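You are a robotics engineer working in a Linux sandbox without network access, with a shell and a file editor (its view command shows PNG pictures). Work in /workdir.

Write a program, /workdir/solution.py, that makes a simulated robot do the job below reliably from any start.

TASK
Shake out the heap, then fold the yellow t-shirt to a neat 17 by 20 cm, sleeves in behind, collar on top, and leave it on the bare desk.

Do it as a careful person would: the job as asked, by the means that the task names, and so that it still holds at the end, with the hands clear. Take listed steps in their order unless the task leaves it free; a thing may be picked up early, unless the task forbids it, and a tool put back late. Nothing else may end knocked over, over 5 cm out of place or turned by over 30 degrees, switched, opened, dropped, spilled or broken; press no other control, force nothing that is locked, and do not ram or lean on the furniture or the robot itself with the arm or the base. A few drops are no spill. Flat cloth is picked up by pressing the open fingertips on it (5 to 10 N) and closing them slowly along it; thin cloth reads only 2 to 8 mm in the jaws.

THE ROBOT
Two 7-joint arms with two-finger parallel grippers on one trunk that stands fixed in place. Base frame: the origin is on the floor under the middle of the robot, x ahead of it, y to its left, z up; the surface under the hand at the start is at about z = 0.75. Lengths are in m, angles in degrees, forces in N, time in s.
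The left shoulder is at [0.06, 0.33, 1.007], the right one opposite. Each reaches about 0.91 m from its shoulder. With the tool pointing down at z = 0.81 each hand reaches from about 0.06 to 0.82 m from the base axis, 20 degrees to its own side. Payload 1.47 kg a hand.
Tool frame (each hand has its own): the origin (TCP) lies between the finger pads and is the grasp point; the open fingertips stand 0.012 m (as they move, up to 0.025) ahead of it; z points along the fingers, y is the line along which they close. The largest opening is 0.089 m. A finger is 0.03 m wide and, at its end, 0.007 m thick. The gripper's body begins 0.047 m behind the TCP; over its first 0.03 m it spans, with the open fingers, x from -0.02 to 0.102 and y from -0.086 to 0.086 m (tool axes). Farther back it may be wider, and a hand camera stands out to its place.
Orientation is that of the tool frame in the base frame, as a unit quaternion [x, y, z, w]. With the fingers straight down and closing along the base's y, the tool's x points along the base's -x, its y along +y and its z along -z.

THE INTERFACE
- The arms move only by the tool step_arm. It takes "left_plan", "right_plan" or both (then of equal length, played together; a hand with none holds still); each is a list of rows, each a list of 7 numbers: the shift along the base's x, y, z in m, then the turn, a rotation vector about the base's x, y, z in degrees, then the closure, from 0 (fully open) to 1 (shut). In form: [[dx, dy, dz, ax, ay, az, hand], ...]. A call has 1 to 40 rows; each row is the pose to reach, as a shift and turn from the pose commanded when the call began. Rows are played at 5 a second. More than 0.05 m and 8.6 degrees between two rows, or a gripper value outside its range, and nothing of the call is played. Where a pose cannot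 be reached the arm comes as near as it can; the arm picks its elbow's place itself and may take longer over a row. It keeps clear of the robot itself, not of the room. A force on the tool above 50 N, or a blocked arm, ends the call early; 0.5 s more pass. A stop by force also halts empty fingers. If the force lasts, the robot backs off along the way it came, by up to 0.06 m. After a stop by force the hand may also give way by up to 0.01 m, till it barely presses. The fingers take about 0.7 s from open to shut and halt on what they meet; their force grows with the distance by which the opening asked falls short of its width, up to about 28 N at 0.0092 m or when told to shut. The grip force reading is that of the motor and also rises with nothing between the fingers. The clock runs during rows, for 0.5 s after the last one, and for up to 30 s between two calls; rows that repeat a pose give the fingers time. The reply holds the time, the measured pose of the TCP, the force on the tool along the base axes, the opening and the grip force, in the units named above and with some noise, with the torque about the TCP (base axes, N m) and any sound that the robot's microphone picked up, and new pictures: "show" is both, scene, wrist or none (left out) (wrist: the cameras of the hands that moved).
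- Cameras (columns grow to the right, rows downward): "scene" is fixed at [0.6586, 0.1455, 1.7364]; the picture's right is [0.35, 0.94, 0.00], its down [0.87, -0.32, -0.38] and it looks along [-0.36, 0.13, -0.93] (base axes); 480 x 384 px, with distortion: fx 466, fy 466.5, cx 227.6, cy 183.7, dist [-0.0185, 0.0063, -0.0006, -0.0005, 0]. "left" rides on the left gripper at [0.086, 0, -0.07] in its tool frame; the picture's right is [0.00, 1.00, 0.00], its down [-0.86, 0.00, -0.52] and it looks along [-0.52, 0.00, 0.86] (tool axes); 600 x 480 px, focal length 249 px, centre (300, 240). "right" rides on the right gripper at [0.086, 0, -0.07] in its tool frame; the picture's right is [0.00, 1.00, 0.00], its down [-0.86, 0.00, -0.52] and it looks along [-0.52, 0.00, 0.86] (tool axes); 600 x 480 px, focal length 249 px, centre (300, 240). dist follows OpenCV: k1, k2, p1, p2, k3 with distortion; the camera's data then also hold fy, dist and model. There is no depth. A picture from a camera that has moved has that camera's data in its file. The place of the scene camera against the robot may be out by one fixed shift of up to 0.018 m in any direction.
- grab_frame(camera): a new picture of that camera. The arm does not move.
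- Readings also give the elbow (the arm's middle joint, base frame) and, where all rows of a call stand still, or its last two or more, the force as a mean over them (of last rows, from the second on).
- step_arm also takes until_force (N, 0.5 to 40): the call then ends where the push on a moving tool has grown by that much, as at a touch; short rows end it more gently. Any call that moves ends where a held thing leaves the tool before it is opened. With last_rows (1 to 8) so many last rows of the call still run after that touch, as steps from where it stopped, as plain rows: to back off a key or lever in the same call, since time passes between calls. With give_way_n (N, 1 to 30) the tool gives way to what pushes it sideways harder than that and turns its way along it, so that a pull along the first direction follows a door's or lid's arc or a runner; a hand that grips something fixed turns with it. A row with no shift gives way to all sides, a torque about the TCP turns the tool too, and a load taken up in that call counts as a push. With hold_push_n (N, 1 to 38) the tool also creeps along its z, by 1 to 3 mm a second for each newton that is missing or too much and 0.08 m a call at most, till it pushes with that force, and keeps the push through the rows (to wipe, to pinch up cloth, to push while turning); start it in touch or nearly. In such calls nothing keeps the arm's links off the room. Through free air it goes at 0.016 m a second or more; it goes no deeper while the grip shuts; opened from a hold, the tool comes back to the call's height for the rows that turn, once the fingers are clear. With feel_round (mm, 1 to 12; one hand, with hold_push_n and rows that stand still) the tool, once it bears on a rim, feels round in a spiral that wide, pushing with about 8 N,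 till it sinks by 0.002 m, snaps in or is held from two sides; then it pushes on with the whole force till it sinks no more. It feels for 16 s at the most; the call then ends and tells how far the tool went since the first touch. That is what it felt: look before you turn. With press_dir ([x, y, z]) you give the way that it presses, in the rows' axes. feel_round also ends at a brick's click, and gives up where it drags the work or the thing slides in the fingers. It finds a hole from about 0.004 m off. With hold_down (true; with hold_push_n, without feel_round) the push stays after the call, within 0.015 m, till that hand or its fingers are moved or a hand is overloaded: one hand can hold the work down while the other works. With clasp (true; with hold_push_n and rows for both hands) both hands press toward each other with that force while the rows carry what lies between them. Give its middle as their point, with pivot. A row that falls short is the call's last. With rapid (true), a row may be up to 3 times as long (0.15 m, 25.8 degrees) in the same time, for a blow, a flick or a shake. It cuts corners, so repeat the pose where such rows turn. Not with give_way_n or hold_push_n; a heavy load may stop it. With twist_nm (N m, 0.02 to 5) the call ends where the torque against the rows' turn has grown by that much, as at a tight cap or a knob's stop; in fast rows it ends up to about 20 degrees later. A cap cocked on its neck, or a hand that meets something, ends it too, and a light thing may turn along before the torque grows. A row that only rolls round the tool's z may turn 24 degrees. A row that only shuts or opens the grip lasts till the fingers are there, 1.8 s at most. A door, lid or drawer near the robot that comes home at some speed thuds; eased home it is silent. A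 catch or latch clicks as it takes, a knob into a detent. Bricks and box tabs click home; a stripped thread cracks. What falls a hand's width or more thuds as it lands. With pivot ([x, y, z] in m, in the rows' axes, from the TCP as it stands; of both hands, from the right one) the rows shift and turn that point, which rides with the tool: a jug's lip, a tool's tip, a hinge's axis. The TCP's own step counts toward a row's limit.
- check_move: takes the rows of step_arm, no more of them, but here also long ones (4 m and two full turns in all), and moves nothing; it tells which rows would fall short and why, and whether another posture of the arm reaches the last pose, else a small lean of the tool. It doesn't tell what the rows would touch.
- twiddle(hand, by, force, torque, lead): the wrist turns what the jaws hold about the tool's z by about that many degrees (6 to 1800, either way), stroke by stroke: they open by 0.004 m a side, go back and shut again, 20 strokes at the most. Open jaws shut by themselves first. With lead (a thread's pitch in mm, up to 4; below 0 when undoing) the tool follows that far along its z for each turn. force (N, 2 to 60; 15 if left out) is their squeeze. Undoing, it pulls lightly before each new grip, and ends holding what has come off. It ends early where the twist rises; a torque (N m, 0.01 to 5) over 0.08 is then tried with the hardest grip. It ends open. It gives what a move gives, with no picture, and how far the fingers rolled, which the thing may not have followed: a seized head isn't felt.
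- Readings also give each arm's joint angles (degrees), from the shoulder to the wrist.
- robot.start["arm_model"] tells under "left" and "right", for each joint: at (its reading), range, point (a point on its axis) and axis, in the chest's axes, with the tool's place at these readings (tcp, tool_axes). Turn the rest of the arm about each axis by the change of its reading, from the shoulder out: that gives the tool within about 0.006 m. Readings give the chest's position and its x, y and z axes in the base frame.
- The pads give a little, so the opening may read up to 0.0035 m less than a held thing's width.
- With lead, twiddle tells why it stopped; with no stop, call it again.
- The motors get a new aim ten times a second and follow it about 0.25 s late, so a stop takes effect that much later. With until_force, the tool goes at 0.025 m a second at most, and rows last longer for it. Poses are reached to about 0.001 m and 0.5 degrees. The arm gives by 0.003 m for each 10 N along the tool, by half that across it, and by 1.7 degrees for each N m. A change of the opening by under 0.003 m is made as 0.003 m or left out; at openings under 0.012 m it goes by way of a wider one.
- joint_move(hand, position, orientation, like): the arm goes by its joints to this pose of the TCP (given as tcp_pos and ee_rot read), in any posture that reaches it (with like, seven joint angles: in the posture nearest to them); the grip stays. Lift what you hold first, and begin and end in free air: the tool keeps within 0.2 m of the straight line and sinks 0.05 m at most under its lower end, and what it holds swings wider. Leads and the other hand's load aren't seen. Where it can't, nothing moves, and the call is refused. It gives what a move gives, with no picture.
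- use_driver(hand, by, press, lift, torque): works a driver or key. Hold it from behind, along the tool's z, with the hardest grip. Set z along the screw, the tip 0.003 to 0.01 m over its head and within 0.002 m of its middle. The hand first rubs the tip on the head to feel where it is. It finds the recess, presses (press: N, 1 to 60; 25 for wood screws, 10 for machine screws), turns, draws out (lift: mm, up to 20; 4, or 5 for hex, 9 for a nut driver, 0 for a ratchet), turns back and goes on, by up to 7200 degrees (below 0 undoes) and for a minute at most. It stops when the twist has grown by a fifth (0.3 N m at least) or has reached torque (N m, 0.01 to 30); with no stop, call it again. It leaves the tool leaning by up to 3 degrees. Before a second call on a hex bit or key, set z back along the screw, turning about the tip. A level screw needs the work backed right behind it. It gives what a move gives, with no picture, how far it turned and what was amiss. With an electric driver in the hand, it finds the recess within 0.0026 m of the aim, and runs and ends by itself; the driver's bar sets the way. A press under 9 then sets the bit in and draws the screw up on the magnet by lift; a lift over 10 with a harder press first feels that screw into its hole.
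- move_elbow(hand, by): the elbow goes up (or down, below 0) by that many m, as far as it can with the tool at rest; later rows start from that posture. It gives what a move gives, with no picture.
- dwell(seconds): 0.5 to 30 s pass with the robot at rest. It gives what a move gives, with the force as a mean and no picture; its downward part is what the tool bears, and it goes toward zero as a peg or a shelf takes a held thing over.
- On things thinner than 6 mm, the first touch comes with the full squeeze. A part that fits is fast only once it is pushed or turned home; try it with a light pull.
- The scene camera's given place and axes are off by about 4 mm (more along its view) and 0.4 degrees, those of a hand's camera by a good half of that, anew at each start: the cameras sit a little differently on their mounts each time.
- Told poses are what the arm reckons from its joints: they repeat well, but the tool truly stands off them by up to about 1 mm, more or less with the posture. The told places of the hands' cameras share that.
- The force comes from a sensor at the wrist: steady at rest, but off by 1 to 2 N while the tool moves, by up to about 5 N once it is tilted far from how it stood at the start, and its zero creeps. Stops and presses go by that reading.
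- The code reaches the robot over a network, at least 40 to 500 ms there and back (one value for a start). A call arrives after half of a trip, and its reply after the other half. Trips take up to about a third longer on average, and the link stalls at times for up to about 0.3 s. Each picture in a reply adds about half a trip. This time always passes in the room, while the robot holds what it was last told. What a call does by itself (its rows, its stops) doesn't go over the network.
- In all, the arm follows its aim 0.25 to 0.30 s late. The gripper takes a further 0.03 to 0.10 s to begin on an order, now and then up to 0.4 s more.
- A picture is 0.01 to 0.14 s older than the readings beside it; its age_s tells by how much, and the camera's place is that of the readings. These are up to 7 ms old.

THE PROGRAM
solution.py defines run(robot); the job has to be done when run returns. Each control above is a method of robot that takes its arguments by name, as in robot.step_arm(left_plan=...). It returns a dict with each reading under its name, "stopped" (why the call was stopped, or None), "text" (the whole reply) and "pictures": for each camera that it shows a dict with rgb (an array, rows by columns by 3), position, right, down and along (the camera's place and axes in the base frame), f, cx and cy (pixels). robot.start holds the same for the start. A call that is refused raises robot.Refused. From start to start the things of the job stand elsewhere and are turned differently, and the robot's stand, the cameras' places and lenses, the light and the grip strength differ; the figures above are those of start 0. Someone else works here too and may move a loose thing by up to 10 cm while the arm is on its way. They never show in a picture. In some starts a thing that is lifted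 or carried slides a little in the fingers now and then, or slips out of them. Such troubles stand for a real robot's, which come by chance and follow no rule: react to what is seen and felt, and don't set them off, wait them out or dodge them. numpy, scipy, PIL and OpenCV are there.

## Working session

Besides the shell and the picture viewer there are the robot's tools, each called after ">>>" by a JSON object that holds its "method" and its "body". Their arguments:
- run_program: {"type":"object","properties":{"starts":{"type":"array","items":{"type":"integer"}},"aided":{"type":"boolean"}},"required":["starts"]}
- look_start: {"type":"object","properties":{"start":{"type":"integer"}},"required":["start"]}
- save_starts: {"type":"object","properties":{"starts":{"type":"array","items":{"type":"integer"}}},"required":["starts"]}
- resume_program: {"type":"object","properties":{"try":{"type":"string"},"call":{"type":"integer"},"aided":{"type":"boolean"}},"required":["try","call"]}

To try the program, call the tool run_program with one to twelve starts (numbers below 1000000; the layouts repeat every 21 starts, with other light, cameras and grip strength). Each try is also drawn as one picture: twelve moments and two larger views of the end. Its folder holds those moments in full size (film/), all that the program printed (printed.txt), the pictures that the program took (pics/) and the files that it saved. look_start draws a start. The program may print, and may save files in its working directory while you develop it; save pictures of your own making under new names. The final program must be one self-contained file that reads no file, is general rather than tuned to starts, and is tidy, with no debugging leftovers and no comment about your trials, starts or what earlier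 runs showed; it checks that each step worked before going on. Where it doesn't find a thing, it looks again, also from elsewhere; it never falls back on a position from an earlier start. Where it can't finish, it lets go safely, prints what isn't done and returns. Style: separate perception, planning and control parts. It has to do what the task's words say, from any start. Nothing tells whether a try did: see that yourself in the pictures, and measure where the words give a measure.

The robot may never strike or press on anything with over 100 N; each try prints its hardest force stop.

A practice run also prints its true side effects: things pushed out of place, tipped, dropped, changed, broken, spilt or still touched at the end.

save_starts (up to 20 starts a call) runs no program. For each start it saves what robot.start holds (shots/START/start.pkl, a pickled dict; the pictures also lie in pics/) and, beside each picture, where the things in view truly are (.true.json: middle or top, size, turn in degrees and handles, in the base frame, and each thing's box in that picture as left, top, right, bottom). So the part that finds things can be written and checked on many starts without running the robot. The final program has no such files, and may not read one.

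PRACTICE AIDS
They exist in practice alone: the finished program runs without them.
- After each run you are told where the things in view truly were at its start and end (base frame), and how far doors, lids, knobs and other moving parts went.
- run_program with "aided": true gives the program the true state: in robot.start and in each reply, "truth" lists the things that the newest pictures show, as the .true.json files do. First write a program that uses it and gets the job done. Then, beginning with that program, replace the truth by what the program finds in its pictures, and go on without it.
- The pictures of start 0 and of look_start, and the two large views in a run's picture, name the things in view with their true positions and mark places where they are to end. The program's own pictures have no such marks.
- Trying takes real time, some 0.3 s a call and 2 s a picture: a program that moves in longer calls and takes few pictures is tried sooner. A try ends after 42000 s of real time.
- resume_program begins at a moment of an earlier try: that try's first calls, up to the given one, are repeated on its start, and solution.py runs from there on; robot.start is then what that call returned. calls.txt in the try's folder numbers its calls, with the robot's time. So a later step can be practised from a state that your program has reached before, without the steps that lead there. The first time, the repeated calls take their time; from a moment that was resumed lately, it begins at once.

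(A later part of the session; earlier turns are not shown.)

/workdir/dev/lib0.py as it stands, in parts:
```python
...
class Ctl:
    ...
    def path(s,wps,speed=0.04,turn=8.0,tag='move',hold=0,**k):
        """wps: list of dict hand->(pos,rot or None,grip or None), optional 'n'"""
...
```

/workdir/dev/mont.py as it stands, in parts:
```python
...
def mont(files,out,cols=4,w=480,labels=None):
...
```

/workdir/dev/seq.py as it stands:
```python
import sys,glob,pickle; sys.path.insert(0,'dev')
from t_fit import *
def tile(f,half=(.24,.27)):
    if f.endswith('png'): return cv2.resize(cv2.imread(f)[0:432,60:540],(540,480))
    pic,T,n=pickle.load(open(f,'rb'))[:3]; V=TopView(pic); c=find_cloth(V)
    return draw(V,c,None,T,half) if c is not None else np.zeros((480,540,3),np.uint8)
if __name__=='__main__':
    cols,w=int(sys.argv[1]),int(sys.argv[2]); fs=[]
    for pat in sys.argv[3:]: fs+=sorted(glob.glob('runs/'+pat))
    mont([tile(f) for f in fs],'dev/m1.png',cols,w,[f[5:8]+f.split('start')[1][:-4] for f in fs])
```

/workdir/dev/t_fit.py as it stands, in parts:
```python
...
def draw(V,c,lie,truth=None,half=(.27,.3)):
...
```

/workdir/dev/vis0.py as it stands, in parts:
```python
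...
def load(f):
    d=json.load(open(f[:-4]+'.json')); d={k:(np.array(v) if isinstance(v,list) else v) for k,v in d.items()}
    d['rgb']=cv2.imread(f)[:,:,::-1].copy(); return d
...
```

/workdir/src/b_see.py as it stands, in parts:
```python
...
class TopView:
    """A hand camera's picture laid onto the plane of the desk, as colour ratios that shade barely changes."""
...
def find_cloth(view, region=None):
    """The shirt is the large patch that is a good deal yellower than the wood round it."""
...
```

```bash
cd /workdir; cat src/b_fit.py src/d_ctl.py
```

```text
# The flat shirt in its own axes: along it from the hem toward the collar, then across it.
HALF_OUTLINE = np.array([(0, 0.146), (0.208, 0.145), (0.197, 0.184), (0.27, 0.232), (0.338, 0.125),
                         (0.378, 0.046), (0.366, 0.02)])
OUTLINE = np.vstack([HALF_OUTLINE, HALF_OUTLINE[::-1] * (1, -1)])
SHIRT_MIDDLE = np.array([0.19, 0.0])
HEM = HALF_OUTLINE[0, 1]


def resample(polygon, count):
    closed = np.vstack([polygon, polygon[:1]])
    along = np.r_[0, np.cumsum(np.linalg.norm(np.diff(closed, axis=0), axis=1))]
    stations = np.linspace(0, along[-1], count, endpoint=False)
    return np.column_stack([np.interp(stations, along, closed[:, i]) for i in (0, 1)])


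SHIRT_FIELD = DistanceField.of_polygon(OUTLINE)
SHIRT_RIM = resample(OUTLINE, 90)


class Lie:
    """How the shirt lies: place and heading of its main part, and at most one crease over which the rest is turned."""

    def __init__(self, numbers):
        self.numbers = np.asarray(numbers, float)
        self.middle = self.numbers[:2]
        self.along = direction(np.degrees(self.numbers[2]))
        self.across = left_of(self.along)
        self.creased = len(numbers) > 3
        if self.creased:
            self.normal, self.offset = direction(np.degrees(self.numbers[3])), self.numbers[4]
        self.error = np.inf

    @classmethod
    def with_hem_at(cls, xy, degrees):
        """A flat lie from the middle of its hem and the heading of its collar."""
        return cls([*(xy + SHIRT_MIDDLE[0] * direction(degrees)), np.radians(degrees)])

    def shifted(self, by):
        return Lie([*(self.middle + by), self.numbers[2]])

    def beyond(self, xy):
        """How far a place on the desk lies past the crease."""
        return xy @ self.normal - self.offset if self.creased else np.full(np.shape(xy)[:-1], -np.inf)

    def mirrored(self, xy):
        return xy - 2 * self.beyond(xy)[..., None] * self.normal

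    def spread(self, own):
        """Where a point of the shirt would lie with the crease opened."""
        return self.middle + (np.asarray(own) - SHIRT_MIDDLE) @ np.array([self.along, self.across])

    def place(self, own):
        xy = self.spread(own)
        return np.where(self.beyond(xy)[..., None] > 0, self.mirrored(xy), xy) if self.creased else xy

    def own(self, xy):
        return (xy - self.middle) @ np.array([self.along, self.across]).T + SHIRT_MIDDLE

    def layers(self, xy):
        """Signed distances from a place on the desk to the main part and to the turned part."""
        main = SHIRT_FIELD(self.own(xy))
        return main, SHIRT_FIELD(self.own(self.mirrored(xy))) if self.creased else np.full(main.shape, np.inf)

    def misfit(self, rim, field):
        return np.r_[np.maximum(self.beyond(rim), np.minimum(*self.layers(rim))),
                     np.maximum(0, field(self.place(SHIRT_RIM)))]


def rated(fit):
    lie = Lie(fit.x)
    lie.error = float(np.sqrt(np.mean(fit.fun ** 2)))
    return lie


def first_guesses(cloth, rim, crease, count):
    """The best few places and headings of the shirt on a coarse grid, for one crease or none."""
    steps = np.arange(-0.16, 0.161, 0.02)
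    middles = cloth.centre + np.stack(np.meshgrid(steps, steps), -1).reshape(-1, 2)
    sides = [rim[::2]]
    if crease:
        turned = Lie([0, 0, 0, *crease])
        middles = middles[turned.beyond(middles) < 0.01]
        sides = [rim[turned.beyond(rim) < -0.015][::2]]
        sides.append(turned.mirrored(sides[0]))
    guesses = []
    for angle in np.radians(np.arange(0, 360, 10)):
        lie = Lie([0, 0, angle])
        gaps = np.min([SHIRT_FIELD(lie.own(side - middles[:, None]), order=0) for side in sides], axis=0)
        costs = np.minimum(np.abs(gaps), 0.04).mean(1)
        guesses.append((costs.min(), [*middles[costs.argmin()], angle, *crease]))
    return [numbers for _, numbers in sorted(guesses)[:count]]


def fit_lie(cloth, creased):
    """The lie of a flat or of a once creased shirt whose outline is nearest to the one seen."""
    rim = resample(cloth.outline, 110)
    creases = [()]
    if creased:
        hull = cv2.approxPolyDP(cv2.convexHull(rim.astype(np.float32)), 0.012, True)[:, 0].astype(float)
        sides = sorted(zip(hull, np.roll(hull, -1, 0)), key=lambda side: -np.linalg.norm(side[1] - side[0]))[:4]
        normals = [left_of(unit(b - a)) * np.sign(left_of(b - a) @ (a - cloth.centre)) for a, b in sides]
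        creases = [(np.radians(heading(n)), (rim @ n).max() - 0.004) for n in normals]
    fits = [optimize.least_squares(lambda numbers: Lie(numbers).misfit(rim, cloth.field), guess, loss='cauchy',
                                   f_scale=0.01, x_scale=[1, 1, 5, 5, 1][:len(guess)], max_nfev=25)
            for crease in creases for guess in first_guesses(cloth, rim, crease, 6)]
    return rated(min(fits, key=lambda fit: fit.cost))


def fit_template(cloth, template, guesses):
    """The lie near one of the guesses that brings points of the shirt's edge nearest to the outline seen."""
    fits = [optimize.least_squares(lambda numbers: cloth.field(Lie(numbers).spread(template)), guess, loss='soft_l1',
                                   f_scale=0.004, x_scale=[1, 1, 5]) for guess in guesses]
    return rated(min(fits, key=lambda fit: fit.cost))


def fit_hem(cloth):
    """The lie whose hem and lower sides fit the outline, whatever the rest of the shirt does."""
    side = np.linspace((0.015, HEM), (0.16, HEM), 12)
    template = np.vstack([side, side * (1, -1), np.linspace((0, 0.015 - HEM), (0, HEM - 0.015), 16)])
    guesses = []
    for angle in np.radians(np.arange(0, 360, 5)):
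        lie = Lie([0, 0, angle])
        along, across = lie.own(cloth.outline).T
        lower = across[along < along.min() + 0.1]
        guess = [*lie.spread((along.min() + 0.004 + SHIRT_MIDDLE[0], (lower.min() + lower.max()) / 2)), angle]
        guesses.append((np.abs(cloth.field(Lie(guess).spread(template))).mean(), guess))
    return fit_template(cloth, template, [guess for _, guess in sorted(guesses)[:6]])


def seam_contrast(cloth, lie, centre, radii, sweep):
    """How much darker than its sides the best matching arc near a seam of the collar is."""
    angles = np.radians(np.linspace(-sweep, sweep, 31))
    normals = np.column_stack([-np.cos(angles), np.sin(angles)])
    steps = np.arange(-0.012, 0.0121, 0.001)
    arcs = (centre, 0) + normals * radii + np.stack(np.meshgrid(steps, steps), -1).reshape(-1, 1, 2)
    outer, seam, inner = (ndimage.map_coordinates(
        cloth.view.light, np.moveaxis(to_cell(lie.place(arcs + aside * normals)), -1, 0), order=1)
        for aside in (0.005, 0, -0.005))
    return float(np.percentile(np.minimum(outer, inner) - seam, 30, axis=1).max())


def front_up(cloth, lie):
    """Whether the main part lies front up, told by the deep neckline of the front; None if no neckline shows."""
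    turned = bool(lie.beyond(lie.spread((0.345, 0))) > 0)
    deep = seam_contrast(cloth, lie, 0.378, (0.065, 0.056), 55)
    if deep > 0.025:
        return not turned
    if deep < 0.01 and seam_contrast(cloth, lie, 0.378, (0.026, 0.06), 35) > 0.03:
        return turned
    return None


def outermost(cloth, lie, side, band):
    """(along, across) of the outline's point that lies farthest to one side within a band along the shirt."""
    own = lie.own(cloth.outline) * (1, side)
    own = own[(own[:, 0] > band[0]) & (own[:, 0] < band[1])]
    if not len(own):
        raise Setback('the shirt does not lie as expected')
    return own[own[:, 1].argmax()]


def topmost(cloth, lie, across):
    """How far the cloth reaches toward the collar on a line along the shirt."""
    own = lie.own(cloth.outline)
    return own[np.abs(own[:, 1] - across) < 0.008, 0].max(initial=0)


def follow(before, lie, cloth, kept, expected):
    """The lie after a move, from the part of the outline that kept its shape."""
    own = lie.own(resample(before.outline, 160))
    return fit_template(cloth, own[kept(*own.T)], [expected.shifted(step * expected.along).numbers
                                                   for step in (-0.03, 0, 0.03)])


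def centred(cloth, lie):
    """The lie on the middle line of a shirt whose sides are folded in."""
    for _ in range(2):
        own = lie.own(cloth.points)
        stations = np.linspace(own[:, 0].min() + 0.04, own[:, 0].max() - 0.06, 14)
        middles = [(cut.min() + cut.max()) / 2 for cut in (own[np.abs(own[:, 0] - s) < 0.005, 1] for s in stations)]
        slope, offset = np.polyfit(stations, middles, 1)
        hem = np.percentile(own[np.abs(own[:, 1] - offset) < 0.05, 0], 0.5)
        lie = Lie.with_hem_at(lie.spread((hem, offset + slope * hem)), heading(lie.along + slope * lie.across))
    return lie


class Sheet:
    """What a look at the shirt tells before the folding begins."""

    def __init__(self, cloth):
        self.cloth, self.lie, self.hem, self.front_up = cloth, None, None, None
        if cloth.area < 0.05:
            return
        lie = min((fit_lie(cloth, creased) for creased in (False, True)), key=lambda fit: fit.error)
        hem = fit_hem(cloth)
        self.front_up = front_up(cloth, lie)
        if lie.error < (0.0085 if self.front_up is None else 0.015):
            self.lie = lie
        if hem.error < 0.0045:
            self.hem = hem
            if self.lie is not None and self.front_up is None and self.lie.along @ hem.along > 0.9:
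                self.front_up = self.hem_front_up() or None

    def hem_front_up(self):
        """Whether the part at the free hem lies front up."""
        if self.lie is not None and self.front_up is not None:
            return self.front_up != bool(self.lie.beyond(self.lie.spread((0.02, 0))) > 0)
        return (self.hem.own(self.cloth.print_points)[:, 0] < 0.23).sum() * CELL ** 2 > 0.0002

    def lies_open(self):
        """Whether neither the collar nor a shoulder is turned over, and neither sleeve is tucked under the body."""
        sleeves = min(outermost(self.cloth, self.hem, side, (0.2, 0.4))[1] for side in (-1, 1))
        tops = [topmost(self.cloth, self.hem, side * across) - least for side in (-1, 1)
                for across, least in ((0, 0.35), (0.045, 0.358), (0.1, 0.333))]
        return self.cloth.area > 0.103 and sleeves > 0.17 and min(tops) > 0


class Package:
    """The measures of the folded shirt."""

    def __init__(self, cloth, lie):
        _, sizes, angle = cv2.minAreaRect(cloth.outline.astype(np.float32))
        self.length, self.width = sizes if abs(direction(angle) @ lie.along) > 0.707 else sizes[::-1]
        self.fullness = cloth.area / (self.length * self.width)
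        self.front_up = cloth.print_area > 0.0005


# ---------------------------------------------------------------- control

FULL_OPENING = 0.089
OPEN, SHUT = 0.0, 1.0


def closure(opening):
    return 1 - opening / FULL_OPENING


class ArmModel:
    """Finds the joint angles that reach a pose with the elbow up and a given twist of the upper arm."""

    ELBOW_UP = np.radians([0, 0, 0, 100, 0, 80, 0])

    def __init__(self, start, hand):
        model, chest = start['arm_model'][hand], np.array(start['chest position'])
        self.at = np.radians(model['at'])
        self.limits = np.radians(model['range'])
        self.points = np.array(model['point']) + chest
        self.axes = np.array([unit(axis) for axis in model['axis']])
        self.tcp = np.array(model['tcp']) + chest
        self.tool = Rotation.from_matrix(np.array(model['tool_axes']).T).as_matrix()

    def forward(self, angles):
        turns = Rotation.from_rotvec(self.axes * (angles - self.at)[:, None]).as_matrix()
        turn, shift, points, axes = np.eye(3), np.zeros(3), [], []
        for point, axis, step in zip(self.points, self.axes, turns):
            points.append(turn @ point + shift)
            axes.append(turn @ axis)
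            shift = turn @ (point - step @ point) + shift
            turn = turn @ step
        return turn @ self.tcp + shift, turn @ self.tool, np.array(points), np.array(axes)

    def posture(self, pose, twist):
        angles, goal, goal_turn = self.ELBOW_UP.copy(), pose.tcp, pose.rotation.as_matrix()
        for _ in range(40):
            tcp, turn, points, axes = self.forward(angles)
            error = np.r_[goal - tcp, 0.3 * Rotation.from_matrix(goal_turn @ turn.T).as_rotvec()]
            jacobian = np.vstack([np.cross(axes, tcp - points).T, 0.3 * axes.T])
            inverse = jacobian.T @ np.linalg.inv(jacobian @ jacobian.T + 1e-4 * np.eye(6))
            upright = 0.3 * (np.radians(twist) - angles[2]) * np.eye(7)[2]
            step = inverse @ error + (np.eye(7) - inverse @ jacobian) @ upright
            angles = np.clip(angles + step * min(1, 0.4 / (np.abs(step).max() + 1e-9)), *self.limits.T)
        return np.degrees(angles)


class Hands:
    """Both arms: their readings and smooth moves between poses."""

    def __init__(self, robot):
        self.robot = robot
        self.reading = robot.start
        self.troubles = (Setback, robot.Refused)
        self.models = {h: ArmModel(robot.start, h) for h in HANDS}
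        self.grip = {h: SHUT if self.width(h) < 0.015 else OPEN for h in HANDS}

    def width(self, hand):
        return self.reading[hand + '_gripper_width']

    def force(self, hand):
        return np.array(self.reading[hand + '_wrist_force'])

    def pose(self, hand):
        turn = Rotation.from_quat(self.reading[hand + '_ee_rot'])
        roll, pitch, yaw = turn.as_euler('xyz', degrees=True)
        return Pose(self.reading[hand + '_tcp_pos'] + turn.apply([0, 0, FINGER]), yaw, -pitch, roll % 360 - 180)

    def holds(self, hand):
        return self.grip[hand] == SHUT and self.width(hand) > 0.0005

    def picture(self, hand):
        return self.robot.grab_frame(camera=hand)['pictures'][hand]

    def _row(self, hand, pose, grip):
        shift = pose.tcp - self.reading[hand + '_tcp_pos']
        turn = pose.rotation * Rotation.from_quat(self.reading[hand + '_ee_rot']).inv()
        return [float(v) for v in (*shift, *turn.as_rotvec(degrees=True), grip)]

    def step(self, plans, **options):
        self.reading = self.robot.step_arm(**{h + '_plan': rows for h, rows in plans.items()}, **options)
        for hand, rows in plans.items():
            self.grip[hand] = rows[-1][6]
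        return self.reading['stopped']

    def move(self, *waypoints, grip=None, stride=0.04, rapid=False, **options):
        """Goes through waypoints ({hand: Pose}); raises Setback if it is stopped or falls short."""
        here = {h: self.pose(h) for h in HANDS if any(h in w for w in waypoints)}
        grips = {h: self.grip[h] if grip is None else grip for h in here}
        turn_stride, track = (24 if rapid else 8.2), []
        for waypoint in waypoints:
            there = {**here, **waypoint}
            rows = max(max(np.linalg.norm(there[h].tcp - here[h].tcp) / stride,
                           np.abs(np.subtract(there[h][1:], here[h][1:])).sum() / turn_stride) for h in here)
            rows = max(1, int(np.ceil(rows)))
            track += [{h: here[h].toward(there[h], i / rows) for h in here} for i in range(1, rows + 1)]
            here = there
        for first in range(0, len(track), 40):
            part = track[first:first + 40]
            stopped = self.step({h: [self._row(h, row[h], grips[h]) for row in part] for h in here},
                                rapid=rapid, **options)
            if 'until_force' in options:
                return stopped
            missed = max(np.linalg.norm(self.pose(h).tip - part[-1][h].tip) for h in here)
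            if stopped or missed > 0.02:
                raise Setback(stopped or 'a pose was out of reach')
        return None

    def straighten(self, hand, pose, twist=0):
        """Takes the arm by its joints to the elbow-up posture at a pose in free air."""
        self.reading = self.robot.joint_move(
            hand=hand, position=pose.tcp.tolist(), orientation=pose.rotation.as_quat().tolist(),
            like=self.models[hand].posture(pose, twist).tolist())

    def keep_upright(self, hand):
        """Brings the elbow back up if it has drifted to one side."""
        if abs(self.reading[hand + '_joint angles'][2]) > 25:
            with contextlib.suppress(self.robot.Refused):
                self.straighten(hand, self.pose(hand))

    def raise_straight(self, height):
        """Takes both hands straight up to a height over the desk, whichever way they are turned."""
        rise = {h: max(0.0, DESK_Z + height - self.pose(h).tip[2]) for h in HANDS}
        rows = int(np.ceil(max(rise.values()) / 0.04))
        if rows:
            self.step({h: [[0, 0, rise[h] * i / rows, 0, 0, 0, self.grip[h]] for i in range(1, rows + 1)]
                       for h in HANDS})
```

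```bash
cd /workdir; cat src/c_plan.py; ls runs; ls runs/021*; ls runs/020*
```

```text
# ---------------------------------------------------------------- planning

FINGER = 0.024          # fingertips ahead of the TCP while the jaws are half shut
SHOULDER = {hand: np.array([0.06, 0.33 * SIDE[hand], 1.007]) for hand in HANDS}
UPPER_ARM, FOREARM, WRIST_OFFSET, TOOL_LENGTH = 0.298, 0.351, 0.076, 0.247
SHOULDER_LAG = np.radians(25)   # how far the upper arm may point beside the hand
HAND_HULL = np.array([(x, y, z) for xs, half, z in (((-0.015, 0.015), 0.03, FINGER), ((-0.02, 0.102), 0.086, -0.047),
                                                    ((-0.05, 0.05), 0.05, -0.14), ((-0.06, 0.06), 0.06, -0.25))
                      for x in xs for y in (-half, 0, half)])
CAMERA = np.array([0.086, 0, -0.07])
ANY_TILT = (-25, 85)
NEAREST = 0.2           # the fingertips stay this far ahead of the robot's middle
THINGS_HEIGHT = 0.18    # what stands on the desk is taken to be this tall

SLEEVE_HOLD = np.array([0.29, 0.17])
HEM_HOLD = np.array([0.012, 0.125])
SIDE_HINGE = 0.087      # from the shirt's middle line to its side folds
COLLAR_REACH = 0.41     # a hold's distance from the hem before the last fold plus that after it
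LAYING = ((0.07, 0.09), (0, 0.03))
HOOK = 0.016            # cloth that a pinch takes up
COLLAR_HOLD = 0.065
COLLAR_TILTS = {'left': (-20, 0), 'right': (25, 85)}    # keep two hands apart that both face left


class Pose(namedtuple('Pose', 'tip yaw tilt roll', defaults=[0.0])):
    """Fingertip place; the hand's camera faces yaw, its fingers lean that way by tilt and to the left by roll."""

    @property
    def rotation(self):
        return Rotation.from_euler('xyz', [180 + self.roll, -self.tilt, self.yaw], degrees=True)

    @property
    def tcp(self):
        return self.tip - self.rotation.apply([0, 0, FINGER])

    @property
    def height(self):
        return self.tip[2] - DESK_Z

    def shifted(self, by):
        return self._replace(tip=self.tip + by)

    def toward(self, goal, share):
        return Pose(*(a + (b - a) * share for a, b in zip(self, goal)))


def outward(hand, tip):
    return heading(tip[:2] - SHOULDER[hand][:2])


class Reach:
    """Chooses poses that leave an arm neither stretched nor cramped, with its elbow clear of the wall."""

    def __init__(self, wall):
        self.wall = wall

    def ease(self, hand, tip, yaw, tilts):
        """How far the arm is from the nearest of these limits, for each of several tilts."""
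        lean = np.radians(np.atleast_1d(tilts))[:, None]
        fingers = np.sin(lean) * np.r_[direction(yaw), 0] - np.cos(lean) * UP
        wrist = tip - (FINGER + TOOL_LENGTH) * fingers - SHOULDER[hand]
        aside = wrist - (wrist * fingers).sum(1, keepdims=True) * fingers
        wrist -= WRIST_OFFSET * aside / np.maximum(np.linalg.norm(aside, axis=1, keepdims=True), WRIST_OFFSET)
        length, level = np.linalg.norm(wrist, axis=1), np.hypot(wrist[:, 0], wrist[:, 1]) + 1e-6
        bend = np.arccos(np.clip((UPPER_ARM ** 2 + length ** 2 - FOREARM ** 2) / (2 * UPPER_ARM * length), -1, 1))
        ahead = UPPER_ARM * np.cos(np.arctan2(wrist[:, 2], level) + bend)
        elbow = SHOULDER[hand][1] + ahead * np.sin(np.arctan2(wrist[:, 1], wrist[:, 0]) - SHOULDER_LAG * (ahead < 0))
        return np.min([UPPER_ARM + FOREARM - length, length - 0.175, level - 0.1, self.wall - 0.1 - elbow], axis=0)

    def pose(self, hand, tip, yaw=None, tilt=0, limits=ANY_TILT):
        """The pose at a fingertip place whose lean is nearest to tilt."""
        yaw = outward(hand, tip) if yaw is None else yaw
        tilts = np.arange(limits[0], min(limits[1], 50 + 150 * max(0, tip[2] - DESK_Z)) + 1, 2.5)
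        strain = np.maximum(0, 0.035 - self.ease(hand, tip, yaw, tilts))
        return Pose(np.asarray(tip, float), yaw, tilts[np.argmin(strain + 2e-4 * np.abs(tilts - tilt))])

    def toward(self, hand, tip):
        """The pose at a fingertip place in free air, or as near to it as the arm comes with ease."""
        for _ in range(20):
            pose = self.pose(hand, tip)
            if self.ease(hand, tip, pose.yaw, pose.tilt)[0] > 0.03 or np.linalg.norm(tip - SHOULDER[hand]) < 0.7:
                break
            tip = tip - 0.015 * np.r_[direction(pose.yaw), 0]
        return pose

    def look(self, hand, xy, height):
        """Aims the hand's camera at a place, with the fingers outside the picture of it."""
        yaw, choices = 0 if hand == 'left' else outward(hand, xy), []
        for rank, tilt in enumerate((20, 10, 30, 0, 40, -10)):
            ahead, _, up = Pose(np.zeros(3), 0, tilt).rotation.apply(CAMERA - (0, 0, FINGER))
            x, y = xy + ((height + up) * np.tan(np.radians(13 - tilt)) - ahead) * direction(yaw)
            tip = above((x, min(y, self.wall - 0.16)), height)
            choices.append((min(self.ease(hand, tip, yaw, tilt)[0], 0.035), -rank, Pose(tip, yaw, tilt)))
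        return max(choices)[2]

    def both(self, tips):
        """Poses for two hands side by side, turned so little toward each other that their cameras stay apart."""
        yaws = {hand: outward(hand, tip) for hand, tip in tips.items()}
        room = 30 + 500 * max(0, np.linalg.norm(tips['left'] - tips['right']) - 0.22)
        excess = max(0, yaws['right'] - yaws['left'] - room)
        spare = {hand: np.clip(0.86 - np.linalg.norm((tip - SHOULDER[hand])[:2]), 0.01, 0.3) ** 2
                 for hand, tip in tips.items()}
        return {hand: self.pose(hand, tip, yaws[hand] + SIDE[hand] * excess * spare[hand] / sum(spare.values()))
                for hand, tip in tips.items()}

    def pair(self, lie, along, height, span):
        """Both hands on a line across a lie whose collar is toward the robot."""
        return self.both({hand: above(lie.spread((along, -SIDE[hand] * span / 2)), height) for hand in HANDS})


def on_corner(pose):
    """Moves a leaning pose so that the lower corner of the fingers is what comes down on its place."""
    lean, half_width = np.radians(pose.tilt), 0.013 * np.clip(pose.tilt / 15, -1, 1)
    return pose.shifted(np.r_[half_width * np.cos(lean) * direction(pose.yaw), half_width * np.sin(lean)])


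def arc(start, end, landing):
    """Fingertip places that turn an edge of the cloth over, keeping it just short of taut."""
    length = np.linalg.norm(end - start[:2])
    return [above(start[:2] + (end - start[:2]) * (1 - np.cos(np.pi * s)) / 2,
                  (start[2] - DESK_Z) * (1 - s) + landing * s + 0.45 * length * np.sin(np.pi * s))
            for s in np.linspace(0, 1, 9)[1:]]


def jutting_corners(cloth):
    """Pinch places just inside the corners that jut out of the cloth, with the share of cloth round each."""
    kernel = disc(0.045).astype(np.float32)
    share = cv2.filter2D(cloth.mask.astype(np.float32), -1, kernel / kernel.sum())
    shares = share[tuple(np.round(to_cell(cloth.outline)).astype(int).T)]
    corners = []
    for i in np.argsort(shares):
        if all(np.linalg.norm(cloth.outline[i] - tip) > 0.05 for tip, _ in corners) and len(corners) < 8:
            corners.append((cloth.outline[i], shares[i]))
    return [(inside_of(cloth, tip), share) for tip, share in corners]


def inside_of(cloth, tip, depth=0.02):
    near = cloth.points[np.linalg.norm(cloth.points - tip, axis=1) < 0.04]
    return tip + depth * unit(near.mean(0) - tip)


def side_for(hand, is_front_up):
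    """The side of a lie that a hand has to hold if the shirt is to be laid down on its front."""
    return SIDE[hand] if is_front_up else -SIDE[hand]


class Planner(Reach):
    """Places and tracks for each step that suit the arms and keep clear of what is on the desk."""

    def __init__(self, desk):
        super().__init__(desk.left)
        self.desk = desk
        self.lanes = np.arange(desk.left - 0.8, desk.left - 0.25, 0.02)
        self.trail_middle = {hand: self._trail_middle(hand) for hand in HANDS}
        self.sheet_end = self._sheet_end()
        self.spot = self._spot()
        self.sleeves_end = self._sleeves_end()

    def margin(self, *waypoints):
        """The least that the hands have to spare in reach and in room; below zero the poses will not do."""
        least = np.inf
        for hand, pose in (item for waypoint in waypoints for item in waypoint.items()):
            hull = pose.tip + pose.rotation.apply(HAND_HULL - (0, 0, FINGER))
            room = np.where(hull[:, 2] < DESK_Z + THINGS_HEIGHT, self.desk.clearance(hull), self.wall - hull[:, 1])
            wrist = pose.tcp - pose.rotation.apply([0, 0, TOOL_LENGTH])
            forearm = wrist + np.outer([0, 0.06, 0.12], unit(SHOULDER[hand] - wrist))
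            gap = np.hypot(np.maximum(0, self.desk.clearance(forearm)),
                           np.maximum(0, forearm[:, 2] - DESK_Z - THINGS_HEIGHT))
            room = min(room.min() - 0.02, gap.min() - 0.085, pose.tip[0] - NEAREST)
            least = min(least, self.ease(hand, pose.tip, pose.yaw, pose.tilt)[0] - 0.02, room, 3 * room)
        return least

    def _worth(self, waypoints, cloth):
        return min(self.margin(*waypoints), self.desk.clearance(np.array(cloth)).min() - 0.02)

    def _middle_best(self, choices, worth):
        """Of the choices that are about as good as the best, the middle one."""
        values = np.array([min(worth(choice), 0.015) for choice in choices])
        good = np.flatnonzero(values > values.max() - 0.002)
        return choices[good[len(good) // 2]]

    def park(self, hand):
        y = min(0.6, self.wall - 0.19) if hand == 'left' else -0.36
        return Pose(np.array([0.35, y, DESK_Z + 0.33]), 0, 10)

    def touching(self, hand, xy, yaw=None, limits=ANY_TILT):
        return {hand: on_corner(self.pose(hand, above(xy, 0.002), yaw, 0, limits))}

    def touching_both(self, places):
        poses = self.both({hand: above(xy, 0.002) for hand, xy in places.items()})
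        return {hand: on_corner(pose) for hand, pose in poses.items()}

    def first_hold(self, choices, tried):
        """The best of (hand, place, cost) for picking the shirt up by one corner."""
        def cost(choice):
            hand, xy, own_cost = choice
            return (own_cost + 15 * max(0, 0.01 - self.margin(self.touching(hand, xy)))
                    + 0.8 * np.linalg.norm(xy - self.sheet_end.spread((0, 0)))
                    + 15 * max(0, 0.012 - self.desk.inset(xy)) + 0.05 * (hand == 'right')
                    + 0.2 * sum(np.linalg.norm(xy - place) < 0.03 for place in tried))
        return min(choices, key=cost)[:2]

    def trail(self, hand, middle=None):
        """Lowers the hanging shirt along the desk, its free end toward the other hand."""
        middle = self.trail_middle[hand] if middle is None else middle
        return [{hand: self.toward(hand, above(middle + (0, SIDE[hand] * aside), height))}
                for aside, height in ((-0.17, 0.50), (-0.13, 0.42), (0.17, 0.12), (0.25, 0.06))]

    def _trail_middle(self, hand):
        def worth(middle):
            free_end = [self.touching(other(hand), middle + (ahead, -0.13 * SIDE[hand])) for ahead in (-0.06, 0.06)]
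            return self._worth(self.trail(hand, middle) + free_end,
                               [middle + (ahead, aside) for ahead in (-0.09, 0.09) for aside in (-0.22, 0, 0.22)])
        return self._middle_best([np.array([self.desk.near + 0.16, y]) for y in self.lanes], worth)

    def laying(self, end, length, span):
        """Lays a hanging sheet down while both hands come toward the robot, to the hem line of the lie end."""
        return [self.pair(end, -back, height, span) for back, height in
                ((length + 0.03, length + 0.04), (length - 0.02, length - 0.05), (0.06, 0.04), (0, 0.012))]

    def _sheet_end(self):
        def worth(end):
            far_sleeve = [self.touching(hand, end.spread((-0.21, -0.08 * SIDE[hand]))) for hand in HANDS]
            return self._worth(self.laying(end, 0.26, 0.44) + far_sleeve,
                               [end.spread((-back, side * aside)) for side in (-1, 1)
                                for back, aside in ((0.1, 0.2), (0.24, 0.13))])
        return self._middle_best([Lie.with_hem_at((self.desk.near + 0.065, y), 180) for y in self.lanes], worth)

    def _sleeves_end(self):
        def worth(end):
            hems = [self.touching_both({hand: end.spread((-back, -SIDE[hand] * HEM_HOLD[1])) for hand in HANDS})
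                    for back in (0.23, 0.27)]
            spare = self._worth(self.laying(end, SLEEVE_HOLD[0], 2 * SLEEVE_HOLD[1]) + hems,
                                [end.spread((-0.28, side * HEM)) for side in (-1, 1)])
            return (min(spare, 0.015) - 0.05 * abs(self.spot.own(end.middle)[1])
                    + 0.1 * self.desk.inset(end.spread((0, 0))))
        return max((Lie.with_hem_at((self.desk.near + inset, y), 180)
                    for y in self.lanes if abs(y - self.spot.middle[1]) < 0.09 for inset in (0.05, 0.08)), key=worth)

    def hem_holds(self, hem):
        return self.touching_both({hand: hem.spread(HEM_HOLD * (1, -SIDE[hand])) for hand in HANDS})

    def suits(self, lie):
        """Whether an open shirt lies near enough to its spot to be folded there."""
        return np.linalg.norm(lie.middle - self.spot.middle) < 0.06 and lie.along @ self.spot.along > 0.97

    def by_hem(self, lie, stations):
        return [self.pair(lie, along, height, 2 * HEM_HOLD[1] + 0.005) for along, height in stations]

    def drawing_out(self, spot):
        """Lays the shirt down by its hem while both hands go away from the robot."""
        return self.by_hem(spot, ((0.192, 0.19), (0.072, 0.05), (HEM_HOLD[0], 0.012)))

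    def tipping(self, hem, length):
        """Lifts the hem past the upright, so that a flap of the collar falls open, and stands it up again."""
        crease = min(length, 0.27)
        aside = np.clip(hem.own(self.spot.spread((crease, 0)))[1], -0.08, 0.08)
        draw = max(0, NEAREST + 0.04 - hem.spread((crease + 0.09, 0))[0])
        lane = Lie.with_hem_at(hem.spread((-draw, aside)), heading(hem.along))
        stations = [(0.03 - crease, 0.07), (-0.14, 0.21), (0, 0.26)] + 3 * [(0.09, 0.235)] + [(0, 0.265)]
        return self.by_hem(lane, [(crease + past, height) for past, height in stations])

    def hanging(self):
        """Lifts the shirt clear of the desk by its hem, and sets its collar down where that is to lie."""
        nearest = min(0.33, self.spot.spread((0, 0))[0] - NEAREST - 0.04)
        return self.by_hem(self.spot, [(0.14, 0.2), (0.25, 0.43)] + 3 * [(nearest, 0.42)] + [(nearest - 0.02, 0.32)])

    def _spot(self):
        """Where the open shirt is to lie: within reach for all folds, its collar as little over the edge as can be."""
        def worth(spot):
            hem = spot.spread(np.linspace((0, -HEM), (0, HEM), 15))
            room = min(self.desk.clearance(spot.spread(OUTLINE)).min() - 0.02, self.desk.bareness(hem).min() - 0.005,
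                       self.desk.inset(hem).min() - 0.035)
            if room < -0.02:
                return 5 * room
            folds = [self.side_fold(spot, side, *edge)[0] for side in (-1, 1)
                     for edge in (((0.02, 0.138), (0.02, 0.025)), ((0.25, 0.215), (0.25, -0.02)))]
            collar = [self.at_shoulders(spot, along + (spot.spread((0.37, 0))[0] - self.desk.near))
                      for along in (0.33, 0.17)]
            spare = min(room, self.margin(self.drawing_out(spot)[-1], *collar), *folds)
            overhang = max(0, 0.005 - self.desk.inset(spot.spread(OUTLINE)).min())
            return min(spare, 0.01) + 0.05 * min(spare, 0.04) - 0.2 * overhang - 0.04 * abs(spot.along[1])

        def spot_at(numbers):
            return Lie.with_hem_at(numbers[:2], 180 + 300 * numbers[2])
        first = max(((self.desk.near + 0.37, y, 0) for y in self.lanes), key=lambda n: worth(spot_at(n)))
        simplex = first + np.vstack([np.zeros(3), np.diag([-0.03, 0.03, -0.03])])
        return spot_at(optimize.minimize(lambda n: -worth(spot_at(n)), first, method='Nelder-Mead',
                                         options={'initial_simplex': simplex, 'maxfev': 120}).x)

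    def side_fold(self, lie, side, start, end):
        """(margin, hand, yaw) for carrying an edge across the shirt, the jaws closing along the way they go."""
        places = [lie.spread(np.multiply(own, (1, side))) for own in (start, end)]
        square, choices = heading(-lie.along), []
        for hand, skew in ((hand, skew) for skew in (0, 15, 30) for hand in HANDS):
            yaw = square + np.clip(outward(hand, places[0]) - square, -skew, skew)
            choices.append((self.margin(*(self.touching(hand, xy, yaw) for xy in places)), hand, yaw))
            if choices[-1][0] > 0.012:
                break
        return max(choices)

    def carry(self, hand, tips, yaw, tilt):
        return [{hand: self.pose(hand, tip, yaw, tilt)} for tip in tips]

    def at_shoulders(self, lie, along, height=0.002, skew=0.0):
        """Both hands over the narrow shirt, their jaws closing along it; skew is how far the left one is ahead."""
        tips = {hand: above(lie.spread((along + SIDE[hand] * skew / 2, -SIDE[hand] * COLLAR_HOLD)), height)
                for hand in HANDS}
        return {hand: on_corner(self.pose(hand, tip, heading(-lie.across), 0, COLLAR_TILTS[hand]))
                for hand, tip in tips.items()}

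    def collar_raising(self, drawn, hold):
        """Lifts the collar end till the shirt has come to the lie drawn, and stands it over the middle."""
        slack = np.clip(NEAREST + 0.025 - drawn.spread((hold, 0))[0], 0.085, 0.13)
        return [self.at_shoulders(drawn, hold - slack, 0.035 + 1.1 * slack), self.at_shoulders(drawn, 0.2, 0.15)]

    def collar_laying(self, lie, hold):
        landing = COLLAR_REACH - hold
        return [self.at_shoulders(lie, landing + short, height) for short, height in LAYING]

    def drawn(self, lie, hold):
        """The lie to which the shirt has to be drawn for both hands to reach its hem."""
        def worth(draw):
            drawn = lie.shifted(draw * lie.along)
            corners = drawn.spread([(along, across) for along in (-0.01, 0.2) for across in (-0.09, 0, 0.09)])
            spare = self.margin(self.collar_raising(drawn, hold)[0], self.collar_laying(drawn, hold + 0.02)[-1])
            return min(spare, self.desk.inset(corners).min() - 0.015, self.desk.bareness(corners).min() - 0.01,
                       0.012) - 0.05 * draw
        return lie.shifted(max(np.arange(0, 0.2, 0.01), key=worth) * lie.along)
003_start1
004_start1
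004_start15
004_start16
004_start18
005_start106
005_start127
005_start22
005_start43
005_start64
005_start85
006_start22
007_start22
008_start211
008_start232
008_start253
008_start274
008_start295
008_start316
008_start337
008_start358
008_start379
008_start400
008_start421
008_start442
009_start0
009_start10
009_start11
009_start13
009_start14
009_start15
009_start17
009_start20
009_start3
009_start5
009_start7
009_start8
010_start253
010_start276
010_start299
010_start323
010_start346
010_start368
010_start393
010_start399
010_start434
010_start448
010_start480
010_start500
011_start22
012_start22
013_start480
014_start480
015_start480
016_start480
017_start480
018_start525
018_start528
018_start530
018_start536
018_start547
018_start550
018_start553
018_start554
018_start573
018_start577
018_start584
018_start585
019_start536
020_start536
021_start536
calls.txt
film
film.png
log.txt
look01_survey.pkl
look02_survey.pkl
look03_X.pkl
look04_X.pkl
look05_X.pkl
pics
printed.txt
solution.py
calls.txt
film
film.png
log.txt
look01_survey.pkl
look02_F.pkl
look03_F.pkl
look04_F.pkl
look05_F.pkl
look06_X.pkl
look07_X.pkl
pics
printed.txt
solution.py
```

```bash
cd /workdir; cat dev/fin.py; cat runs/020_start536/printed.txt runs/021_start536/printed.txt; cat runs/021_start536/log.txt | cut -c1-330; ls runs/021_start536/film runs/021_start536/pics
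```

```text
"""enlarged final looks: python3 dev/fin.py run width [starts]"""
import sys,glob,pickle; sys.path.insert(0,'dev')
from seq import *
ims=[];L=[]
for run in sys.argv[1].split(','):
  for d in sorted(glob.glob(f'runs/{run}*')):
    if len(sys.argv)>3 and d.split('start')[1] not in sys.argv[3].split(','): continue
    t=open(d+'/log.txt').read()
    import re
    for m in re.finditer(r'LOOK (\d+) \S+ call \d+\n(?:(?:#|NOTE|   TEXT).*\n)*PACKAGE',t):
        f=glob.glob(d+'/look%02d*'%int(m[1]))[0]; pic,T,n=pickle.load(open(f,'rb')); V=TopView(pic,.012); c=find_cloth(V)
        ims.append(cv2.resize(draw(V,c,None,T,(.135,.135)),None,fx=2,fy=2,interpolation=cv2.INTER_CUBIC)); L.append(d[5:8]+' '+d.split('start')[1]+'/'+m[1])
w=int(sys.argv[2]); mont(ims,'dev/m1.png',min(len(ims),1900//w),w,L)
Folded to 20.2 by 20.7 cm.
Not done: the folded shirt is not a neat 17 by 20 cm.
Folded to 20.1 by 19.8 cm.
Done: the shirt lies folded on the desk.
VARIANT 21
#1 [392] t=379.2 view/travel/move l:[0.3136, 0.4761, 1.092] F[1.1, 0.7, -0.4] w0.0888 g0.0 q[-31, -51, -5, 142, 7, 73, -36] r:[0.3457, -0.3602, 1.1038] F[-0.5, 0.2, 0.4] w0.0888 g0.0 q[13, -47, -12, 134, -9, 82, 4]
#2 grab_frame left
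LOOK 1 survey call 2
#3 [394] t=381.4 view/travel/move l:[0.349, 0.4496, 1.1939] F[1.3, 0.8, -0.2] w0.0888 g0.1 q[-29, -42, 0, 120, 10, 84, -29] r:[0.3458, -0.3598, 1.1036] F[-0.4, 0.3, 0.5] w0.0888 g0.1 q[13, -47, -12, 134, -9, 82, 4]
#4 grab_frame left
LOOK 2 survey call 4
NOTE edges -81/83 -85/83 -84/84 -82/82 -84/86 -88/88 -89/87
STEP fold_across 381.4
#5 [398] t=385.0 slide/travel/move l:[0.5766, 0.4511, 0.8105] F[0.4, 0.7, 0.6] w0.03 g0.0 q[-27, 24, 15, 114, -9, 43, 6]
#6 [409] t=387.6 fold_across/slide/move l:[0.5759, 0.4509, 0.7774] F[0.5, 0.6, 1.6] w0.03 g0.3 q[-26, 28, 14, 114, -10, 39, 6]
#7 [417] t=388.6 fold_across/slide/move l:[0.5871, 0.4507, 0.7769] F[-0.5, 0.8, 2.8] w0.03 g0.5 q[-26, 30, 13, 111, -10, 40, 7]
#8 [426] t=390.0 fold_across/slide/move l:[0.5873, 0.4501, 0.8561] F[0.6, 0.5, -0.2] w0.03 g0.2 q[-26, 21, 15, 110, -7, 50, 5]
#9 [428] t=392.4 view/travel/move l:[0.3804, 0.4506, 1.0927] F[0.7, 0.9, -0.2] w0.0884 g0.0 q[-30, -42, 2, 138, 12, 66, -31] r:[0.3457, -0.3598, 1.1036] F[-0.6, 0.3, 0.5] w0.0888 g0.1 q[13, -47, -12, 134, -9, 82, 4]
#10 grab_frame left
LOOK 3 X call 10
#11 [432] t=397.2 fold_across/travel/move l:[0.3332, 0.5847, 0.8862] F[0.4, 0.8, 0.3] w0.0884 g0.0 q[-60, -12, 16, 144, 5, 48, 43] r:[0.3398, 0.3159, 0.8888] F[0.3, -0.5, 0.9] w0.0888 g0.1 q[49, 37, 19, 89, 0, 33, -28]
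#12 [433] t=398.9 pinch/travel/move l:[0.3318, 0.5138, 0.801] F[0.6, 0.8, 0.5] w0.0397 g0.0 q[-58, -8, 25, 157, 7, 30, 51] r:[0.34, 0.3861, 0.8037] F[0.3, -0.8, 0.6] w0.0403 g0.1 q[57, 58, 16, 66, -4, 34, -24]
#13 [444] t=401.0 fold_across/pinch/move l:[0.332, 0.5152, 0.7783] F[-0.2, 0.5, 2.6] w0.0397 g0.0 q[-58, -3, 25, 158, 4, 25, 53]
#14 [464] t=403.3 fold_across/pinch/move r:[0.3406, 0.3875, 0.7822] F[-0.1, -0.4, 2.1] w0.0403 g0.0 q[57, 61, 16, 66, -4, 32, -25]
#15 [486] t=405.5 run/fold_across/pinch l:[0.3349, 0.5161, 0.7786] F[1.8, 0.5, 7.9] w0.0128 g1.2 q[-58, -3, 25, 158, 3, 24, 54] r:[0.3415, 0.3888, 0.7828] F[0.9, -1.3, 6.3] w0.0128 g1.1 q[57, 61, 16, 65, -5, 32, -24]
#16 [504] t=407.2 run/fold_across/pinch l:[0.3325, 0.5151, 0.7804] F[0.4, 0.4, 0.5] w0.0 g20.6 q[-58, -4, 25, 158, 4, 25, 53] r:[0.3406, 0.3882, 0.7839] F[0.6, 0.1, 3.3] w0.0044 g15.0 q[57, 61, 16, 65, -4, 32, -25]
#17 [515] t=408.4 pinch/travel/move l:[0.3382, 0.5117, 0.8011] F[0.5, 0.6, 0.6] w0.0399 g0.1 q[-57, -8, 25, 157, 6, 31, 53]
#18 [533] t=410.6 fold_across/pinch/move l:[0.3384, 0.5132, 0.7782] F[0.0, 0.7, 2.2] w0.0399 g0.1 q[-58, -2, 25, 157, 2, 25, 55]
#19 [555] t=412.6 run/fold_across/pinch l:[0.3406, 0.5137, 0.7788] F[2.3, 0.4, 6.9] w0.0132 g2.7 q[-58, -2, 25, 156, 3, 26, 55]
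#20 [569] t=413.8 run/fold_across/pinch l:[0.3388, 0.5122, 0.7809] F[1.1, 0.7, 2.0] w0.0063 g11.4 q[-58, -3, 25, 157, 3, 26, 55]
#21 [605] t=417.2 run/fold_across/move l:[0.3227, 0.5151, 0.9236] F[0.1, 0.0, 0.0] w0.0053 g24.7 q[-54, -28, 18, 150, 10, 58, 47] r:[0.3241, 0.3864, 0.927] F[0.1, 0.1, 0.8] w0.0044 g15.3 q[57, 48, 17, 64, -4, 46, -22]
#22 grab_frame left
LOOK 4 X call 22
NOTE drawn [-11. -25.] 1 12.4
#23 [649] t=421.0 fold_across/lay_over/move l:[0.4614, 0.5157, 0.8044] F[0.1, 0.4, 0.6] w0.0053 g24.2 q[-51, 12, 26, 134, -9, 36, 72] r:[0.4617, 0.38, 0.806] F[0.1, 0.1, 1.2] w0.0044 g14.8 q[43, 68, 28, 57, 1, 26, -45]
#24 [668] t=423.0 lay_over/let_go/move l:[0.463, 0.5147, 0.8046] F[0.5, 0.8, 0.2] w0.0221 g0.0 q[-51, 12, 26, 134, -9, 36, 72] r:[0.4617, 0.3801, 0.8064] F[0.2, -0.6, 1.1] w0.0225 g0.0 q[43, 68, 28, 57, 1, 26, -45]
#25 [683] t=424.9 lay_over/let_go/move l:[0.483, 0.515, 0.8752] F[0.2, 0.7, 0.5] w0.0221 g0.0 q[-54, 6, 30, 127, -4, 48, 69] r:[0.4817, 0.3773, 0.8739] F[-0.1, -0.6, 0.9] w0.0225 g0.1 q[36, 64, 36, 62, 4, 22, -50]
#26 [688] t=427.3 run/fold_across/move l:[0.4824, 0.5844, 0.9836] F[0.3, 0.6, 0.2] w0.0221 g0.2 q[-56, 4, 26, 109, -2, 67, 60] r:[0.4827, 0.3075, 0.9837] F[-0.1, -0.5, 0.9] w0.0225 g0.1 q[22, 44, 42, 81, 8, 26, -51]
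#27 [691] t=431.7 view/travel/move l:[0.3166, 0.4498, 1.073] F[0.8, 1.0, -0.3] w0.0888 g0.1 q[-34, -54, 0, 147, 12, 71, -36] r:[0.3452, -0.3602, 1.1036] F[-0.5, 0.5, 0.6] w0.0888 g0.1 q[-17, -46, 6, 134, 7, 82, -13]
#28 grab_frame left
LOOK 5 X call 28
PACKAGE {'length': 0.198, 'width': 0.201, 'fullness': 0.858, 'front_up': 1.0}
PRINT Folded to 20.1 by 19.8 cm.
FAULT the folded shirt is not a neat 17 by 20 cm 431.7
#29 [693] t=433.9 run/travel/park_left l:[0.3467, 0.6008, 1.1039] F[0.9, 1.0, 0.0] w0.0888 g0.0 q[-62, -22, 11, 118, 12, 78, -53]
#30 [694] t=435.1 run/travel/move l:[0.3455, 0.5993, 1.1028] F[0.8, 0.9, 0.0] w0.0888 g0.1 q[-61, -23, 11, 118, 12, 78, -53] r:[0.3465, -0.36, 1.1036] F[-0.4, 0.1, 0.5] w0.0888 g0.0 q[-17, -46, 6, 134, 7, 82, -13]
PRINT Done: the shirt lies folded on the desk.
runs/021_start536/film:
00_290s.png
01_308s.png
02_308s.png
03_325s.png
04_344s.png
05_363s.png
06_363s.png
07_385s.png
08_405s.png
09_427s.png
10_427s.png
11_435s.png

runs/021_start536/pics:
212_left.json
212_left.png
214_left.json
214_left.png
221_left.json
221_left.png
234_left.json
234_left.png
241_left.json
241_left.png
```

View /workdir/runs/020_start536/film.png

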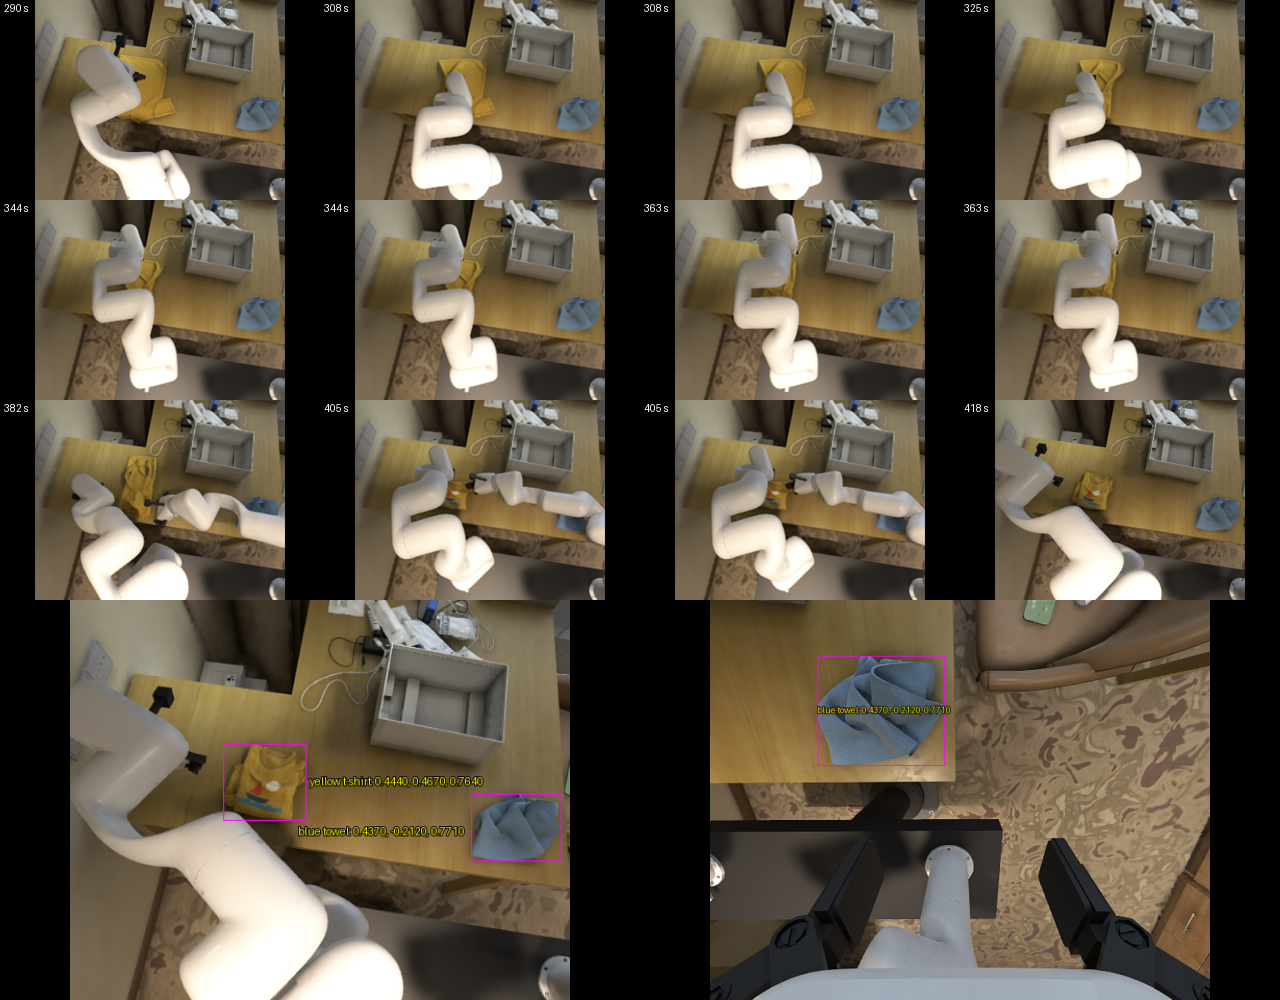

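```bash
cd /workdir; cat dev/seq.py; cat > dev/x1.py <<'E'
import sys,glob,pickle; sys.path.insert(0,'dev')
from seq import *
ims=[];L=[]
for f in ['runs/021_start536/look03_X.pkl','runs/021_start536/look04_X.pkl','runs/020_start536/look07_X.pkl','runs/021_start536/look05_X.pkl']:
    pic,T,n=pickle.load(open(f,'rb')); V=TopView(pic,.008); c=find_cloth(V)
    ims.append(cv2.resize(draw(V,c,None,T,(.2,.14)),None,fx=3,fy=3,interpolation=cv2.INTER_CUBIC)); L.append(f[5:8]+f[-12:])
mont(ims,'dev/m1.png',4,420,L)
E
python3 dev/x1.py
```

```text
import sys,glob,pickle; sys.path.insert(0,'dev')
from t_fit import *
def tile(f,half=(.24,.27)):
    if f.endswith('png'): return cv2.resize(cv2.imread(f)[0:432,60:540],(540,480))
    pic,T,n=pickle.load(open(f,'rb'))[:3]; V=TopView(pic); c=find_cloth(V)
    return draw(V,c,None,T,half) if c is not None else np.zeros((480,540,3),np.uint8)
if __name__=='__main__':
    cols,w=int(sys.argv[1]),int(sys.argv[2]); fs=[]
    for pat in sys.argv[3:]: fs+=sorted(glob.glob('runs/'+pat))
    mont([tile(f) for f in fs],'dev/m1.png',cols,w,[f[5:8]+f.split('start')[1][:-4] for f in fs])
```

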